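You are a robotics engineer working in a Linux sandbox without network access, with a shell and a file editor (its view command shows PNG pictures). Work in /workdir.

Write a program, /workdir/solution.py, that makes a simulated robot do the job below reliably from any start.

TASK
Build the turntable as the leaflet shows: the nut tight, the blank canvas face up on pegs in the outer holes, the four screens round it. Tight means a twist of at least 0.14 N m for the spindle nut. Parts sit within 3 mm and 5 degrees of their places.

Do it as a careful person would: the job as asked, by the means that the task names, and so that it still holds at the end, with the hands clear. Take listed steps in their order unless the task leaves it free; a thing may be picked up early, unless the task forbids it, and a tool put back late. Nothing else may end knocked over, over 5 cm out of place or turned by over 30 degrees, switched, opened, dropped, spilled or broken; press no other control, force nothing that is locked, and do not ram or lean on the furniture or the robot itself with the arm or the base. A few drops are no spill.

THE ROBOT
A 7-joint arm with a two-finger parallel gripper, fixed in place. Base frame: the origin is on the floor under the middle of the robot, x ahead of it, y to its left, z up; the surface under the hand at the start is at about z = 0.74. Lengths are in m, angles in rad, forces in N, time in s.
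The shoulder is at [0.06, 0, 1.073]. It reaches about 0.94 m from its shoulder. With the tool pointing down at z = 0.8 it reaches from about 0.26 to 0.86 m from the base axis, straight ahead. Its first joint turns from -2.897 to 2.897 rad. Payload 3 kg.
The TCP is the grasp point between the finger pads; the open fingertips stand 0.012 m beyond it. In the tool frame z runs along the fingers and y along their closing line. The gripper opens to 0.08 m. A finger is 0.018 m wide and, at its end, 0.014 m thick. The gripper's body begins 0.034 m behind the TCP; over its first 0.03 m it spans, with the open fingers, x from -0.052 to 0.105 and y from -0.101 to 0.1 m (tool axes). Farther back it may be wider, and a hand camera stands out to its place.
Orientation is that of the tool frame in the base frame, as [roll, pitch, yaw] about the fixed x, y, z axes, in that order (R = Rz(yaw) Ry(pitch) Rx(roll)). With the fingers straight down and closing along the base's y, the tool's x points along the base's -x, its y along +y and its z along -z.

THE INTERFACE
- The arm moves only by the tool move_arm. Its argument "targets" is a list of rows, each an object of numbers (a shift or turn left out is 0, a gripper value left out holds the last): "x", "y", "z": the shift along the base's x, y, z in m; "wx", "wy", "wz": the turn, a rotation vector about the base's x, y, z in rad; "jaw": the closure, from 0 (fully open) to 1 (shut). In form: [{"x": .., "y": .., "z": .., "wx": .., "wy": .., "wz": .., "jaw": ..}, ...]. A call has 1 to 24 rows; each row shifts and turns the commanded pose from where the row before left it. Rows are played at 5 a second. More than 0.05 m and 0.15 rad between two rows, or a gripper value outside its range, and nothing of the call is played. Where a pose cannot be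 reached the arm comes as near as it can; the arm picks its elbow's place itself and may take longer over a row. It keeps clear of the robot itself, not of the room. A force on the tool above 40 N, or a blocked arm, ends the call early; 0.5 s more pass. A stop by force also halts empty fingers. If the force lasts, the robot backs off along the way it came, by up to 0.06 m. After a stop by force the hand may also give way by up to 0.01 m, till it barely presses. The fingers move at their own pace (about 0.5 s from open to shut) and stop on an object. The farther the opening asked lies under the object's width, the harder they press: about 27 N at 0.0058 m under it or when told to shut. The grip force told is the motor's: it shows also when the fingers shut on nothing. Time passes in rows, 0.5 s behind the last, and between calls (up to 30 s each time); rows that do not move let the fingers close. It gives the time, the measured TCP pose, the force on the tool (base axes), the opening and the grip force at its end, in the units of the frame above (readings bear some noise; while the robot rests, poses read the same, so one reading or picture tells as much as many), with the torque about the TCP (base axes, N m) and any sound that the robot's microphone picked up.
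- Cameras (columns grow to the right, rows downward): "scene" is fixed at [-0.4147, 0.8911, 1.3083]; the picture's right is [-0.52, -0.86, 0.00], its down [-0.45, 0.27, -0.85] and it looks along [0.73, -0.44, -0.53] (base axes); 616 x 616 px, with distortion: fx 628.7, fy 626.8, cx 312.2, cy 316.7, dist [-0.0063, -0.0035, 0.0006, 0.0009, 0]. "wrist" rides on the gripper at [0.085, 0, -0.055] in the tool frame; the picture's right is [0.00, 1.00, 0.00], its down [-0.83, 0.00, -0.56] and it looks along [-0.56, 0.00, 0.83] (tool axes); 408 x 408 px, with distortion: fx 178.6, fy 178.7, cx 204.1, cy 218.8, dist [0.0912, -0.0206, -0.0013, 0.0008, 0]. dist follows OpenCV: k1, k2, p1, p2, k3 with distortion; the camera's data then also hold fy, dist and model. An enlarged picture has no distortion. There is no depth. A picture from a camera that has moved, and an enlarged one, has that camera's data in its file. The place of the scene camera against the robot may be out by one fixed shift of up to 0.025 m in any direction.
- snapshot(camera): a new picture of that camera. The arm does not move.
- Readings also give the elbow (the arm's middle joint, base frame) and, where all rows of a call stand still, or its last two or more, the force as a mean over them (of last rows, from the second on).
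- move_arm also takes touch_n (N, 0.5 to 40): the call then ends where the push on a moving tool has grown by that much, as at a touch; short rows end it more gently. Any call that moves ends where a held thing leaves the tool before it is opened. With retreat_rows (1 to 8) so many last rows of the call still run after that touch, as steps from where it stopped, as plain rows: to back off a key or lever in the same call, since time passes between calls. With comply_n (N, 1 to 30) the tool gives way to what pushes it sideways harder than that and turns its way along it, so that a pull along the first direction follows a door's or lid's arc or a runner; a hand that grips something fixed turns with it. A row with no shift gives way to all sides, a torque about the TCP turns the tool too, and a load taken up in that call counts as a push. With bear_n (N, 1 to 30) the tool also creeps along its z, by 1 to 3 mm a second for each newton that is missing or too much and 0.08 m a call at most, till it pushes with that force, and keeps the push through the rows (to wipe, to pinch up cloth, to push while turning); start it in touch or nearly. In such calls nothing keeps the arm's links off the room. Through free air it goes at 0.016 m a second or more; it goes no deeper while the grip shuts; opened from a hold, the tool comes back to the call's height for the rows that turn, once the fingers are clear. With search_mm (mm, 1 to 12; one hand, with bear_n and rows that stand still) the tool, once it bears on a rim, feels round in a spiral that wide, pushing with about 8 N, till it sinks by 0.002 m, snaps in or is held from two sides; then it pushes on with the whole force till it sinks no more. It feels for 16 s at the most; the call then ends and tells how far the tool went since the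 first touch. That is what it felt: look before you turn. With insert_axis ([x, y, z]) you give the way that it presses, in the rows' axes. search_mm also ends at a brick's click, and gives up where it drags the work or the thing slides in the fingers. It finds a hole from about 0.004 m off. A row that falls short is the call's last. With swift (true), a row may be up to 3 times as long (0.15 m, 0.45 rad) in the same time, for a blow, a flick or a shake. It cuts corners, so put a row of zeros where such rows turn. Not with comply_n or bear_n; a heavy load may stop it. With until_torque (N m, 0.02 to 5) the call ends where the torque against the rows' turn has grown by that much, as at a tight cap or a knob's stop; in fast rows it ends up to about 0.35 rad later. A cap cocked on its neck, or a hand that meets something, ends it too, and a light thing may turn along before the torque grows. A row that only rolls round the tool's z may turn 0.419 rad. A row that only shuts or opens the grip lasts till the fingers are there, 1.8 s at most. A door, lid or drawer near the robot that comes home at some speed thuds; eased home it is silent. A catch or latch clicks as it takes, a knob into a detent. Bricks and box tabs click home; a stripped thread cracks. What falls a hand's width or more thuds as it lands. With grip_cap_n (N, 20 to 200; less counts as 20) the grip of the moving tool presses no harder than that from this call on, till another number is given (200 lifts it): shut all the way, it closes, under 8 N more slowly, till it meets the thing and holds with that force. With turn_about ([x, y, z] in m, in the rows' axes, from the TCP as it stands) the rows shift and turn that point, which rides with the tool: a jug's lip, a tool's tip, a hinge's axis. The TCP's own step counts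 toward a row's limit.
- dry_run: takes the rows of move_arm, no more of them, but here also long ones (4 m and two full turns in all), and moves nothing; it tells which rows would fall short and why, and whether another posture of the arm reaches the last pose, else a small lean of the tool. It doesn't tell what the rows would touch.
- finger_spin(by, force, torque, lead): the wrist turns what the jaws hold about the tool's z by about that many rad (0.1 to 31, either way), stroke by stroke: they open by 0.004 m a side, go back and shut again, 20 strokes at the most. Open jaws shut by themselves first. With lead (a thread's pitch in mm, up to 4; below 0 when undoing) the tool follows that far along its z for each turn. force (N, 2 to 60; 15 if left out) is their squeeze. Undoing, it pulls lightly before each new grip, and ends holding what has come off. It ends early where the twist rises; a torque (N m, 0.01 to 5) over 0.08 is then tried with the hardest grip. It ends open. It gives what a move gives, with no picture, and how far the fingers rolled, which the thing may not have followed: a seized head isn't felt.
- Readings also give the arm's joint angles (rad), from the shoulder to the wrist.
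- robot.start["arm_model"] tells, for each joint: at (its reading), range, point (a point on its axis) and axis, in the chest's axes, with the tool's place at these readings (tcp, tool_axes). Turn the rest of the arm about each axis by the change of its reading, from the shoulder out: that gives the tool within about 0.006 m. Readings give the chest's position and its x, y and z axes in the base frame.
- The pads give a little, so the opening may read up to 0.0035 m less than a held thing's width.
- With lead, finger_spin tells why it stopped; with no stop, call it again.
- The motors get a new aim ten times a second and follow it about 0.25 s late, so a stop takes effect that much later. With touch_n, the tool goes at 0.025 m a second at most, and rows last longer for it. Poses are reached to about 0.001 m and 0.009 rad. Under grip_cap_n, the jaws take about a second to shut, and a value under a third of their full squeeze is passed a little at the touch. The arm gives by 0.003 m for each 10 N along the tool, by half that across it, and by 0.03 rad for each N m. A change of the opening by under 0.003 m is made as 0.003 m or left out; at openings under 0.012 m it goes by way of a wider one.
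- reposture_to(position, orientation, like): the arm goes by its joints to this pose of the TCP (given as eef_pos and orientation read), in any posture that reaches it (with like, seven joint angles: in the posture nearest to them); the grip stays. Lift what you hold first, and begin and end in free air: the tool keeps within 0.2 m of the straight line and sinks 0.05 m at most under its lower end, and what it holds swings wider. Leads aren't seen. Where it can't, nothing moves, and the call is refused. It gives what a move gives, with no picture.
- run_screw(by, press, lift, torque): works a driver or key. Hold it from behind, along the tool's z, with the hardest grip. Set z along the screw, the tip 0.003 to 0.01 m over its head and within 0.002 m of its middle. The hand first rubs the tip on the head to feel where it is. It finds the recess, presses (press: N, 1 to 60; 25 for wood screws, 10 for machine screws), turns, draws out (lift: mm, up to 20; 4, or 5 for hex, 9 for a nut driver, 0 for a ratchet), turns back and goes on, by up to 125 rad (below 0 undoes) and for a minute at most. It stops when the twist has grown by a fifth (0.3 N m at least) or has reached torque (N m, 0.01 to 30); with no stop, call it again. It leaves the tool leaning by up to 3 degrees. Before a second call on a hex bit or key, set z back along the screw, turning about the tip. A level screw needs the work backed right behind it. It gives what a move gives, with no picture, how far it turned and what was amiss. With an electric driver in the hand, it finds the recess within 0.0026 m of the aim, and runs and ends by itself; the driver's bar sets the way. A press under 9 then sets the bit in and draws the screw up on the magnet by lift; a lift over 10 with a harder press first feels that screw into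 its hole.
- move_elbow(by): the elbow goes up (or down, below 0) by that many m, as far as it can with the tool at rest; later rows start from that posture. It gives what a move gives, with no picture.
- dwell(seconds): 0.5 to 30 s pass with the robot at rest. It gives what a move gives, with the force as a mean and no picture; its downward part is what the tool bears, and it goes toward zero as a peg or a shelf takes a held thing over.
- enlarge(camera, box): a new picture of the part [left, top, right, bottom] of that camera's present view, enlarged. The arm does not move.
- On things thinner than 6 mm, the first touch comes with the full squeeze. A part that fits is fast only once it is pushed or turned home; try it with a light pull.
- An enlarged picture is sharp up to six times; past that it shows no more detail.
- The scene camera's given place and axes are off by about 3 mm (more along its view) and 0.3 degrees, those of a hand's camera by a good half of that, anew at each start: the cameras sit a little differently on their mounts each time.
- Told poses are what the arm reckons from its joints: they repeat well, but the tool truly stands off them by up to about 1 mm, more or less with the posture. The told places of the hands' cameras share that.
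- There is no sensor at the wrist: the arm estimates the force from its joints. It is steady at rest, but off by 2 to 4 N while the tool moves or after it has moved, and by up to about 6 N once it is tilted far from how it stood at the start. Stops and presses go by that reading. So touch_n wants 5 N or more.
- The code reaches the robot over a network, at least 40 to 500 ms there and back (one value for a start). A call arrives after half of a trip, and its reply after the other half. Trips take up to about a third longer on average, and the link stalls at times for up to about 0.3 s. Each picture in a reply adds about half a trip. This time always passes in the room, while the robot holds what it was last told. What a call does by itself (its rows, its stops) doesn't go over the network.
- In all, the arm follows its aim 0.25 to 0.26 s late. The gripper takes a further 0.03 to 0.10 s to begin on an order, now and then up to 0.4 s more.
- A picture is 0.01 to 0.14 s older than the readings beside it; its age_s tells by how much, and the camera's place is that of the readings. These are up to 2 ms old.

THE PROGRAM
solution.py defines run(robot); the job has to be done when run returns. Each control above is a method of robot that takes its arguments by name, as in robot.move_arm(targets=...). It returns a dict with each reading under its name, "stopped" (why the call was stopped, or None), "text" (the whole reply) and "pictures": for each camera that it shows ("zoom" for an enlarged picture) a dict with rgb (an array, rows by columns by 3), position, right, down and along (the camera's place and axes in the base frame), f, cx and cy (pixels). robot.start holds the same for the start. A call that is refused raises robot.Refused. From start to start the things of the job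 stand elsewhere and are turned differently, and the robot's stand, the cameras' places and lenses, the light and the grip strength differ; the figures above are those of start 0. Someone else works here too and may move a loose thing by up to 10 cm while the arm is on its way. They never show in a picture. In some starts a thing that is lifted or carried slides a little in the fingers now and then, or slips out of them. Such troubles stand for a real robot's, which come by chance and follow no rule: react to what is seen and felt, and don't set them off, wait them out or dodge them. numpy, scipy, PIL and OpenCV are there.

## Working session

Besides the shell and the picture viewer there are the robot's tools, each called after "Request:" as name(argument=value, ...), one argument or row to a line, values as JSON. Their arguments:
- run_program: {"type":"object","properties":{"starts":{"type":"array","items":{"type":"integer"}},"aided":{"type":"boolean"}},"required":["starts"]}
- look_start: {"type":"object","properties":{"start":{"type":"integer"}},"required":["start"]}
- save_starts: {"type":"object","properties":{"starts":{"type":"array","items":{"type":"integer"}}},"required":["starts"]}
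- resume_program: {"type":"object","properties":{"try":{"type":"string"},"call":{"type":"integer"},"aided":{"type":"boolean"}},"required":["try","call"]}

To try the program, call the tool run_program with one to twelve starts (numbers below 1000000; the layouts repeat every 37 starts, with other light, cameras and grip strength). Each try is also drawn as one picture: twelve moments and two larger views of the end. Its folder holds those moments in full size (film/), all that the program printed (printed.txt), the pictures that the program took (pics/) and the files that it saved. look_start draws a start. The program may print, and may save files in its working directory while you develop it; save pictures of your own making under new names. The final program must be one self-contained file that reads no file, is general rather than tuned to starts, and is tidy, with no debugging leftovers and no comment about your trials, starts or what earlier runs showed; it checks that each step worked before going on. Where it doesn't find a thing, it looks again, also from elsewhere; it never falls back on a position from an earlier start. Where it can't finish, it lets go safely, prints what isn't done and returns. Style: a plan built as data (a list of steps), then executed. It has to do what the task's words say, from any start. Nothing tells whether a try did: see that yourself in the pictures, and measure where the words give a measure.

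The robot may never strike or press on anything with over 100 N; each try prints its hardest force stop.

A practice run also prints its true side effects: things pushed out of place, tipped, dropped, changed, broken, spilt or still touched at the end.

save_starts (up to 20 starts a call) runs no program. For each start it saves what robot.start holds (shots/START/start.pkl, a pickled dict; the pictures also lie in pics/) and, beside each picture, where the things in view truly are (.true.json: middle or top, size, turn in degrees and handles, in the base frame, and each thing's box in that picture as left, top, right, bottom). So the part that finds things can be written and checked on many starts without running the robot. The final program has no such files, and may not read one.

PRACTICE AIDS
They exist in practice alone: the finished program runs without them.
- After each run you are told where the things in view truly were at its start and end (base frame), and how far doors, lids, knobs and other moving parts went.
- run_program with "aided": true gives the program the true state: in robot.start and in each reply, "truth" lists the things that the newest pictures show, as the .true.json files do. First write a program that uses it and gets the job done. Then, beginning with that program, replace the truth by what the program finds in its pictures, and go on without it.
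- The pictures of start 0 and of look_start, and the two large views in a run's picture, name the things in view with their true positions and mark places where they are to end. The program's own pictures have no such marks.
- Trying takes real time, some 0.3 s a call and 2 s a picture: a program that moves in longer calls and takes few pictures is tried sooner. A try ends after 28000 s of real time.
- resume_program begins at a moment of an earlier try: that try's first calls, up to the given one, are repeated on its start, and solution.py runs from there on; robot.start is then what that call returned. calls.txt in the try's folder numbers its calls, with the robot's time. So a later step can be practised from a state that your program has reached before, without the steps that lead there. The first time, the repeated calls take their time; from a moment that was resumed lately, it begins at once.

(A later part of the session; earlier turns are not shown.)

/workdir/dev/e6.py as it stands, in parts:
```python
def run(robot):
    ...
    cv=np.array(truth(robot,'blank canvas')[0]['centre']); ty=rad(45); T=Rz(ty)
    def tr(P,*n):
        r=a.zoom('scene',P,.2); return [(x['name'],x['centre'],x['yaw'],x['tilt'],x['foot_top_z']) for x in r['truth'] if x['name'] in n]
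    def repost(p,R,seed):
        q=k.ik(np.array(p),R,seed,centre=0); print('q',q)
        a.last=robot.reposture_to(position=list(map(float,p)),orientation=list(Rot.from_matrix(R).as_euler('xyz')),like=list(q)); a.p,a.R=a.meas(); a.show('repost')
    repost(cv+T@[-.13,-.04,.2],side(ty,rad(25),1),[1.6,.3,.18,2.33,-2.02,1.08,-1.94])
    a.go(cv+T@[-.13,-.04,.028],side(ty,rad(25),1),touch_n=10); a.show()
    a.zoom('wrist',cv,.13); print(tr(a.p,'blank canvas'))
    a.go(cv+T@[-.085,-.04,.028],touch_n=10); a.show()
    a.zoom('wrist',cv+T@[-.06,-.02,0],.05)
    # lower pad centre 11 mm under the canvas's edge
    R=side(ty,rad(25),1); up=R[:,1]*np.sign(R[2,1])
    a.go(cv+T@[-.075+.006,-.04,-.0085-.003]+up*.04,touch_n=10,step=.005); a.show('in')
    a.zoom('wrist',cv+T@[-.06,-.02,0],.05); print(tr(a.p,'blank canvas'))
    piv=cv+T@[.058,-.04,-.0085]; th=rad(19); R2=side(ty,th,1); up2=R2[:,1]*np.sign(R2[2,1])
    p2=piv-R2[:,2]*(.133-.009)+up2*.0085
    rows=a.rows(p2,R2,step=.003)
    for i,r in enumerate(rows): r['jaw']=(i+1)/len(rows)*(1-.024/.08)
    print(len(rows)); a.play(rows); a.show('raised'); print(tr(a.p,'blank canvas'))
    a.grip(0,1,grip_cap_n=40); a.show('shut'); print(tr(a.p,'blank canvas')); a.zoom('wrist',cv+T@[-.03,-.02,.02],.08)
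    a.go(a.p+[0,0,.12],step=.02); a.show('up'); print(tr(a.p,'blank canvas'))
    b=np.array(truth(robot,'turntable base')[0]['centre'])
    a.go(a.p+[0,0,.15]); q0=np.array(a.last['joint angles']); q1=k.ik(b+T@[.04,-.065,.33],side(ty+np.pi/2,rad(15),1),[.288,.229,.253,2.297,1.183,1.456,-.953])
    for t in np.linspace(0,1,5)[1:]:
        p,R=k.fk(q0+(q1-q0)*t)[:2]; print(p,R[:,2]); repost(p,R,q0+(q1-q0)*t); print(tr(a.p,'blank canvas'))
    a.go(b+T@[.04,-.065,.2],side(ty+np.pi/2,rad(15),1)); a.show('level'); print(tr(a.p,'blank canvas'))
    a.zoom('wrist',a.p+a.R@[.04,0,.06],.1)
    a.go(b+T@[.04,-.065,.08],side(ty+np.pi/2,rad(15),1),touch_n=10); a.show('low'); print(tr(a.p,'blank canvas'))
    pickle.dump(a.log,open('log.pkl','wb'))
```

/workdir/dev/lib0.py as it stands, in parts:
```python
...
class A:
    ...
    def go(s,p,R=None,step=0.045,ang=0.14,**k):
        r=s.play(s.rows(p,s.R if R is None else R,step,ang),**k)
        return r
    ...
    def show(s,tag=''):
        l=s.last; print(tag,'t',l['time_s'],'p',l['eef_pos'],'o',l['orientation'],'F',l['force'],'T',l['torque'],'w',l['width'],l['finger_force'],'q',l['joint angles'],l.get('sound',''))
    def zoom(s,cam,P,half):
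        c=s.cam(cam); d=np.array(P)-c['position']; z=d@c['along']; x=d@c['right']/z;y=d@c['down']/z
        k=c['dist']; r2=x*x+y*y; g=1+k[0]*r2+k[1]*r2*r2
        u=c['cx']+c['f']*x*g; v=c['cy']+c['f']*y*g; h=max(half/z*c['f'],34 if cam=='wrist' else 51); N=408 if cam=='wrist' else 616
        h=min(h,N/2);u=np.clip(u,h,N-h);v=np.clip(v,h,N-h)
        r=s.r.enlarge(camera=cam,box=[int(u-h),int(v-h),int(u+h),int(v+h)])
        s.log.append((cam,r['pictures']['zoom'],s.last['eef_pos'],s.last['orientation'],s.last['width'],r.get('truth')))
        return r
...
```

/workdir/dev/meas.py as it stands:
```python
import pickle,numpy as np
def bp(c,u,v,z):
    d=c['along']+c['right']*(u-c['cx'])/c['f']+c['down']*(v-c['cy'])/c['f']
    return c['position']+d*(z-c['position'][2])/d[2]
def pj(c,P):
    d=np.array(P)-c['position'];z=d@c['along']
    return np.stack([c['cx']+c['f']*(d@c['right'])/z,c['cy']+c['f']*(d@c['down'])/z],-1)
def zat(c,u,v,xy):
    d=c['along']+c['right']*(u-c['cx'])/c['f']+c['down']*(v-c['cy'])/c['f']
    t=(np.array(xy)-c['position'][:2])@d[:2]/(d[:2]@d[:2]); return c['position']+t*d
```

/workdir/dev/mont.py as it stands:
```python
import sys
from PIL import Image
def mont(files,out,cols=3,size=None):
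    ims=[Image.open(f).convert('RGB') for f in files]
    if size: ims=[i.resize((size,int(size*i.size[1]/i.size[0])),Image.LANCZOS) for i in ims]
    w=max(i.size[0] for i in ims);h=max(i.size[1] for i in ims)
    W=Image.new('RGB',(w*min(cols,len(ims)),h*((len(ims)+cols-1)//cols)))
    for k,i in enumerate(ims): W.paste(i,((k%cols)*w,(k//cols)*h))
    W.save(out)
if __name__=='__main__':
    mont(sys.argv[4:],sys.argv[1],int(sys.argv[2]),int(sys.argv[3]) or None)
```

```bash
cd /workdir; d=$(ls -d runs/*/ | tail -1); cut -c1-210 $d/printed.txt | head -22; python3 dev/mont.py dev/m2.png 4 450 $(ls $d/pics/*zoom.png | sed -n '1,8p;11p;15,17p')
```

```text
q [ 1.6004 -0.1596  0.2306  2.6379 -1.6803  0.8809 -2.3008]
repost t 5.7 p [0.0446, 0.4757, 0.9981] o [2.007, -0.002, 2.354] F [1.0, -3.6, -1.3] T [0.35, 0.13, 0.38] w 0.08 0.1 q [1.497, -0.166, 0.33, 2.639, -1.676, 0.864, -2.297] 
 t 13.3 p [0.044, 0.4758, 0.8261] o [2.007, -0.004, 2.354] F [-0.8, -5.8, -0.6] T [0.24, 0.2, 0.42] w 0.08 0.1 q [1.573, 0.372, 0.284, 2.527, -1.969, 1.112, -1.871] 
[('blank canvas', [0.108, 0.596, 0.798], -45.0, 0, [0.79, 0.807])]
 t 16.6 p [0.0762, 0.5078, 0.8258] o [2.009, -0.004, 2.354] F [-2.0, -5.2, -0.8] T [0.22, 0.19, 0.08] w 0.08 0.1 q [1.518, 0.405, 0.237, 2.457, -2.053, 1.059, -1.899] 
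STOP stopped in row 7: the force on the tool changed by as much a
in t 19.2 p [0.0911, 0.5228, 0.8232] o [2.013, 0.002, 2.358] F [-2.8, -7.9, -0.3] T [0.27, 0.18, 0.27] w 0.08 0.1 q [1.492, 0.429, 0.218, 2.416, -2.087, 1.031, -1.916] 
[('blank canvas', [0.108, 0.596, 0.798], -45.0, 0, [0.79, 0.807])]
6
raised t 21.9 p [0.0966, 0.5278, 0.8385] o [1.901, 0.002, 2.358] F [-2.0, -5.2, -1.6] T [0.28, 0.14, 0.15] w 0.0241 0.0 q [1.52, 0.428, 0.211, 2.429, -2.114, 1.148, -1.885] 
[('blank canvas', [0.124, 0.607, 0.798], -36.0, 0, [0.79, 0.807])]
shut t 23.4 p [0.0968, 0.5278, 0.8386] o [1.901, 0.002, 2.358] F [-2.1, -5.2, -1.5] T [0.26, 0.15, 0.14] w 0.0 31.4 q [1.52, 0.428, 0.211, 2.429, -2.114, 1.148, -1.887] 
[('blank canvas', [0.124, 0.607, 0.798], -36.0, 0, [0.79, 0.807])]
up t 26.2 p [0.0962, 0.5277, 0.9592] o [1.902, 0.002, 2.36] F [0.2, -4.7, -1.7] T [0.07, 0.12, 0.23] w 0.0 32.0 q [1.475, 0.08, 0.237, 2.513, -1.974, 0.972, -2.115] 
[('blank canvas', [0.124, 0.607, 0.798], -36.0, 0, [0.79, 0.807])]
[0.2574 0.4435 1.0579] [ 0.7388 -0.0132 -0.6738]
q [ 1.1362 -0.1998  0.2378  2.4378 -0.9761  0.9926 -2.0698]
repost t 30.9 p [0.2577, 0.4438, 1.0577] o [2.424, -0.464, 1.082] F [-3.0, -0.4, -0.4] T [0.1, 0.02, 0.06] w 0.0 31.8 q [1.131, -0.201, 0.241, 2.438, -0.979, 0.99, -2.068] 
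[('blank canvas', [0.124, 0.607, 0.798], -36.0, 0, [0.79, 0.807])]
[0.2916 0.3475 1.0039] [ 0.1009 -0.3709 -0.9232]
q [ 0.8434 -0.1416  0.2437  2.3817 -0.2501  1.2002 -1.6195]
repost t 33.9 p [0.2919, 0.3474, 1.004] o [2.808, -0.211, -0.281] F [-2.7, 0.7, 1.8] T [0.19, -0.03, 0.14] w 0.0 31.2 q [0.862, -0.141, 0.223, 2.381, -0.251, 1.201, -1.618] 
```

View /workdir/dev/m2.png

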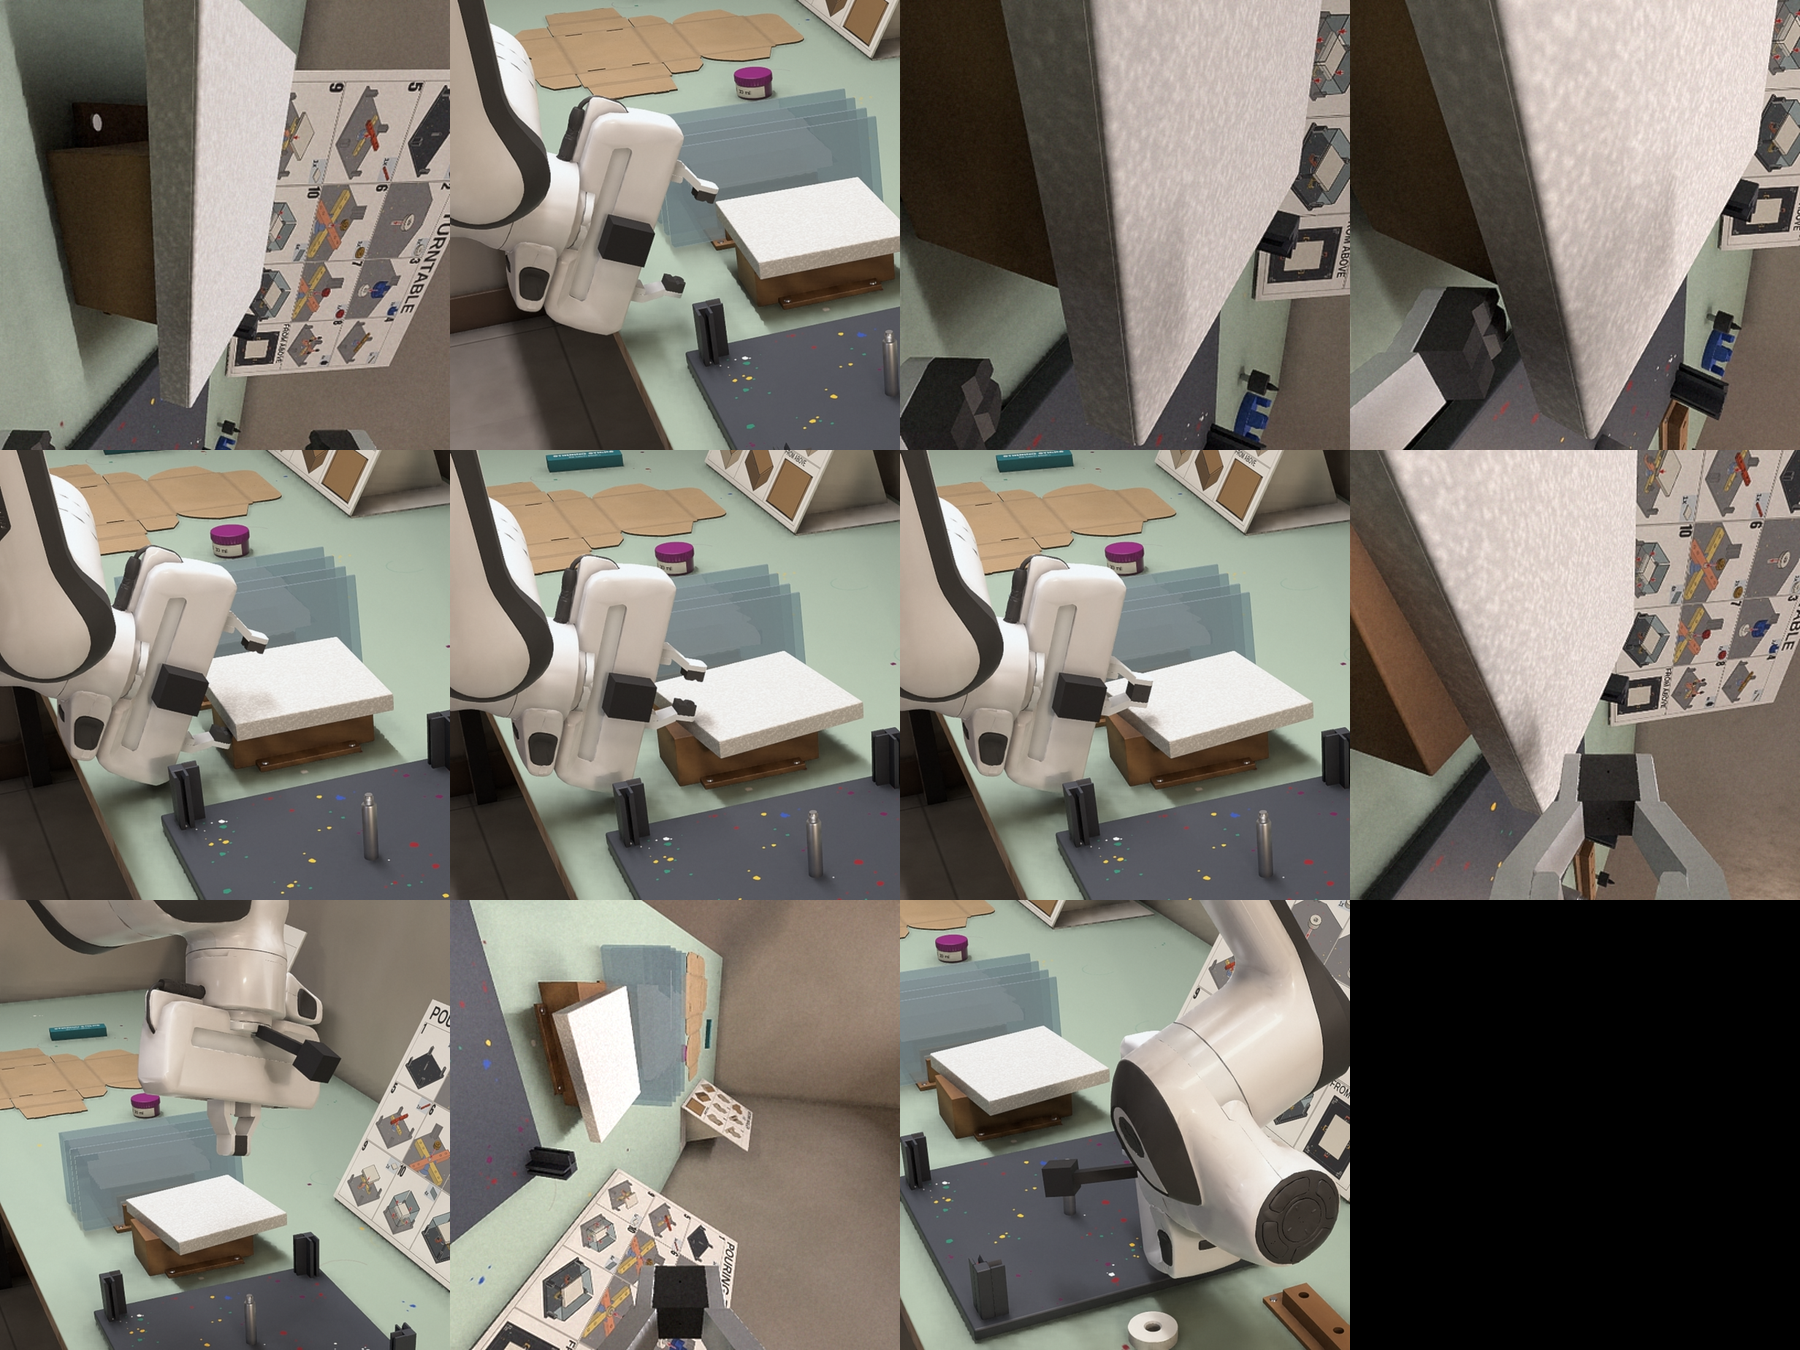

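```bash
cd /workdir; python3 - <<'E'
import sys; sys.path.insert(0,'dev')
from meas import *
np.set_printoptions(precision=1,suppress=True)
L=[x[1] for x in pickle.load(open('runs/012_start20/log.pkl','rb'))]
a=np.radians(45);T=np.array([[np.cos(a),np.sin(a),0],[-np.sin(a),np.cos(a),0],[0,0,1]]);o=np.array([.108,.596,0])
def f(i,u,v,z,s): print(i,u,v,1e3*T@(bp(L[i],u*s,v*s,z)-o))
s=408/450
f(0,49,150,.74,s);f(0,76,305,.74,s)
f(7,80,776-450,.79,s);f(7,5,580-450,.79,s)
s=616/450
f(6,211,716-450,.79,s); f(6,229,736-450,.79,s);f(6,229,784-450,.74,s); f(1,313,308,.74,s); f(1,434,280,.74,s); f(1,308,262,.807,s); f(1,449,232,.807,s)
f(1,190,360,.74,s);f(1,150,300,.74,s)
E
```

```text
0 49 150 [-65.3  33.5 740. ]
0 76 305 [-67.9 -36.  740. ]
7 80 326 [-69.7 -34.9 790. ]
7 5 130 [-66.   22.5 790. ]
6 211 266 [-67.6  -9.3 790. ]
6 229 286 [-64.7 -57.7 790. ]
6 229 334 [-68.3 -53.1 740. ]
1 313 308 [-65.9 -62.6 740. ]
1 434 280 [ 57.6 -56.5 740. ]
1 308 262 [ -75.9 -102.3  807. ]
1 449 232 [ 59.9 -96.6 807. ]
1 190 360 [-191.  -110.3  740. ]
1 150 300 [-200.6   18.7  740. ]
```

```bash
cd /workdir; python3 - <<'E'
s=open('dev/e6.py').read()
s=s.replace("-.04,","-.053,").replace("b+T@[.04,","b+T@[.053,").replace("[.058,","[.065,").replace("(.133-.009)","(.14-.009)")
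s=s.replace("    a.zoom('wrist',cv,.13); print(tr(a.p,'blank canvas'))\n","").replace("    a.zoom('wrist',cv+T@[-.06,-.02,0],.05)\n    #","    #").replace("a.go(a.p+[0,0,.12],step=.02); a.show('up');","a.go(a.p+[0,0,.12],step=.02); a.show('up'); a.zoom('wrist',a.p+a.R@[.03,0,0],.07);")
s=s.replace("repost(p,R,q0+(q1-q0)*t); print(tr(a.p,'blank canvas'))","repost(p,R,q0+(q1-q0)*t); print(tr(a.p,'blank canvas') if t==.5 else '')").replace("print(p,R[:,2]); ","").replace("; print('q',q)","")
s=s.replace("a.zoom('wrist',a.p+a.R@[.04,0,.06],.1)","a.zoom('wrist',a.p+a.R@[.03,0,0],.07)").replace("-.065,.08]","-.065,.1]")
s=s.replace("    pickle.dump","    a.zoom('wrist',a.p+a.R@[.03,0,0],.1)\n    pickle.dump")
open('dev/e6.py','w').write(s)
E
cat dev/lib0.py dev/kin.py dev/e6.py > solution.py
```

```text
(no output)
```

Request:
run_program(
  starts=[20],
  aided=true,
)

```text
start 20: the program ran to its end; ended at 44 s after 26 calls; force stops 0; side effects: spin canvas is still touched; picture: runs/013_start20/film.png
truly, at the start (base frame, m): turntable base middle [0.273, 0.405, 0.776], turned -45.0 degrees; slide ring middle [0.41, 0.265, 0.746], turned -64.0 degrees; hub middle [0.672, 0.39, 0.756], turned 34.0 degrees; yellow arm middle [0.456, 0.154, 0.747], turned 52.0 degrees; orange arm middle [0.65, 0.067, 0.747], turned -129.0 degrees; brass collar middle [0.509, 0.116, 0.744], turned -138.0 degrees; canvas peg middle [0.345, 0.147, 0.763], turned -21.0 degrees; canvas peg middle [0.586, 0.447, 0.763], turned -16.0 degrees; canvas peg middle [0.495, -0.003, 0.763], turned -29.0 degrees; canvas peg middle [0.71, 0.226, 0.763], turned -43.0 degrees; blank canvas middle [0.108, 0.596, 0.798], turned -45.0 degrees; splash screen middle [-0.043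, 0.747, 0.799], turned 45.0 degrees; splash screen middle [-0.02, 0.725, 0.799], turned 45.0 degrees; splash screen middle [0.004, 0.701, 0.799], turned 45.0 degrees; splash screen middle [0.025, 0.68, 0.799], turned 45.0 degrees; spindle nut middle [0.528, 0.042, 0.748], turned -176.0 degrees
truly, at the end (base frame, m): turntable base middle [0.273, 0.405, 0.776], turned -45.0 degrees; slide ring middle [0.41, 0.265, 0.746], turned -64.0 degrees; hub middle [0.672, 0.39, 0.756], turned 34.0 degrees; yellow arm middle [0.456, 0.154, 0.747], turned 52.0 degrees; orange arm middle [0.65, 0.067, 0.747], turned -129.0 degrees; brass collar middle [0.509, 0.116, 0.744], turned -138.0 degrees; canvas peg middle [0.345, 0.147, 0.763], turned -21.0 degrees; canvas peg middle [0.586, 0.447, 0.763], turned -16.0 degrees; canvas peg middle [0.495, -0.003, 0.763], turned -29.0 degrees; canvas peg middle [0.71, 0.226, 0.763], turned -43.0 degrees; blank canvas middle [0.266, 0.406, 0.858], turned 45.0 degrees; splash screen middle [-0.043, 0.747, 0.799], turned 45.0 degrees; splash screen middle [-0.02, 0.725, 0.799], turned 45.0 degrees; splash screen middle [0.004, 0.701, 0.799], turned 45.0 degrees; splash screen middle [0.025, 0.68, 0.799], turned 45.0 degrees; spindle nut middle [0.528, 0.042, 0.748], turned -176.0 degrees
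, 2.356] F [-0.6, -5.8, -0.6] T [0.28, 0.19, 0.46] w 0.08 0.0 q [1.574, 0.356, 0.269, 2.56, -1.991, 1.112, -1.848] 
 t 15.9 p [0.0857, 0.4982, 0.8259] o [2.004, -0.002, 2.356] F [-0.6, -6.3, -1.8] T [0.46, 0.09, 0.41] w 0.08 0.0 q [1.518, 0.387, 0.22, 2.491, -2.077, 1.059, -1.876] 
in t 18.0 p [0.1087, 0.5218, 0.8225] o [2.004, -0.002, 2.356] F [-0.2, -6.5, 0.0] T [0.17, 0.23, 0.47] w 0.08 0.0 q [1.482, 0.428, 0.188, 2.423, -2.133, 1.025, -1.892] 
[('blank canvas', [0.108, 0.596, 0.798], -45.0, 0, [0.79, 0.807])]
6
raised t 20.7 p [0.1058, 0.5182, 0.8399] o [1.904, 0.0, 2.358] F [-0.7, -4.3, -1.6] T [0.23, 0.12, 0.22] w 0.0244 0.6 q [1.515, 0.405, 0.195, 2.461, -2.131, 1.136, -1.868] 
[('blank canvas', [0.113, 0.607, 0.815], -41.0, 16, [0.778, 0.851])]
shut t 22.5 p [0.106, 0.5184, 0.8392] o [1.899, -0.003, 2.358] F [-1.8, -4.7, -0.9] T [0.23, 0.04, 0.22] w 0.0113 41.4 q [1.517, 0.408, 0.195, 2.461, -2.135, 1.143, -1.861] 
[('blank canvas', [0.115, 0.608, 0.817], -45.0, 19, [0.785, 0.849])]
up t 25.2 p [0.1062, 0.5182, 0.9604] o [1.899, -0.003, 2.358] F [-1.3, -3.7, -2.4] T [-0.01, 0.19, 0.19] w 0.0113 40.4 q [1.471, 0.051, 0.218, 2.546, -1.997, 0.96, -2.094] 
[('blank canvas', [0.115, 0.608, 0.937], -45.0, 19, [0.905, 0.969])]
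repost t 29.6 p [0.2617, 0.4391, 1.0599] o [2.43, -0.475, 1.079] F [-1.7, -0.5, 0.7] T [0.01, 0.28, -0.04] w 0.0113 41.0 q [1.155, -0.216, 0.204, 2.454, -0.99, 0.979, -2.065] 

repost t 31.6 p [0.2956, 0.3496, 1.0053] o [2.824, -0.22, -0.285] F [-1.8, 1.4, 0.5] T [-0.03, 0.03, 0.16] w 0.0113 40.4 q [0.864, -0.141, 0.218, 2.381, -0.26, 1.187, -1.613] 
[('blank canvas', [0.357, 0.307, 0.95], 164.0, 72, [0.862, 1.039])]
repost t 33.9 p [0.2818, 0.3508, 1.0109] o [2.513, 0.117, -1.424] F [0.6, 0.7, -0.9] T [-0.03, 0.0, 0.0] w 0.0113 41.2 q [0.716, -0.065, 0.089, 2.304, 0.463, 1.393, -1.152] 

repost t 35.9 p [0.3562, 0.397, 1.1058] o [1.833, -0.001, -2.361] F [-0.4, -2.1, -3.4] T [0.26, -0.01, 0.01] w 0.0113 41.2 q [0.564, 0.009, -0.042, 2.232, 1.206, 1.604, -0.707] 

level t 37.2 p [0.3572, 0.3961, 0.976] o [1.833, 0.001, -2.349] F [1.9, -2.6, -2.8] T [0.32, 0.09, -0.08] w 0.0113 40.9 q [0.555, 0.255, -0.019, 2.248, 1.215, 1.511, -0.956] 
[('blank canvas', [0.266, 0.405, 0.957], 45.0, 15, [0.93, 0.985])]
low t 42.7 p [0.3567, 0.3964, 0.8762] o [1.834, 0.0, -2.349] F [0.8, -1.7, -1.8] T [0.21, 0.08, 0.0] w 0.0113 41.1 q [0.546, 0.487, 0.003, 2.192, 1.237, 1.44, -1.119] 
[('blank canvas', [0.266, 0.406, 0.858], 45.0, 15, [0.83, 0.885])]
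```

```bash
cd /workdir; d=$(ls -d runs/*/ | tail -1); cut -c1-130 $d/printed.txt | head -12; python3 dev/mont.py dev/m2.png 4 420 $(ls $d/pics/*zoom.png | sed -n '1,12p')
```

```text
repost t 5.7 p [0.0533, 0.4666, 0.998] o [2.011, 0.002, 2.358] F [1.0, -3.7, -1.3] T [0.38, 0.16, 0.39] w 0.08 0.1 q [1.487, -0.19
 t 13.3 p [0.0537, 0.4667, 0.8259] o [2.002, -0.003, 2.356] F [-0.6, -5.8, -0.6] T [0.28, 0.19, 0.46] w 0.08 0.0 q [1.574, 0.356, 
 t 15.9 p [0.0857, 0.4982, 0.8259] o [2.004, -0.002, 2.356] F [-0.6, -6.3, -1.8] T [0.46, 0.09, 0.41] w 0.08 0.0 q [1.518, 0.387, 
in t 18.0 p [0.1087, 0.5218, 0.8225] o [2.004, -0.002, 2.356] F [-0.2, -6.5, 0.0] T [0.17, 0.23, 0.47] w 0.08 0.0 q [1.482, 0.428,
[('blank canvas', [0.108, 0.596, 0.798], -45.0, 0, [0.79, 0.807])]
6
raised t 20.7 p [0.1058, 0.5182, 0.8399] o [1.904, 0.0, 2.358] F [-0.7, -4.3, -1.6] T [0.23, 0.12, 0.22] w 0.0244 0.6 q [1.515, 0.
[('blank canvas', [0.113, 0.607, 0.815], -41.0, 16, [0.778, 0.851])]
shut t 22.5 p [0.106, 0.5184, 0.8392] o [1.899, -0.003, 2.358] F [-1.8, -4.7, -0.9] T [0.23, 0.04, 0.22] w 0.0113 41.4 q [1.517, 0
[('blank canvas', [0.115, 0.608, 0.817], -45.0, 19, [0.785, 0.849])]
up t 25.2 p [0.1062, 0.5182, 0.9604] o [1.899, -0.003, 2.358] F [-1.3, -3.7, -2.4] T [-0.01, 0.19, 0.19] w 0.0113 40.4 q [1.471, 0
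[('blank canvas', [0.115, 0.608, 0.937], -45.0, 19, [0.905, 0.969])]
```

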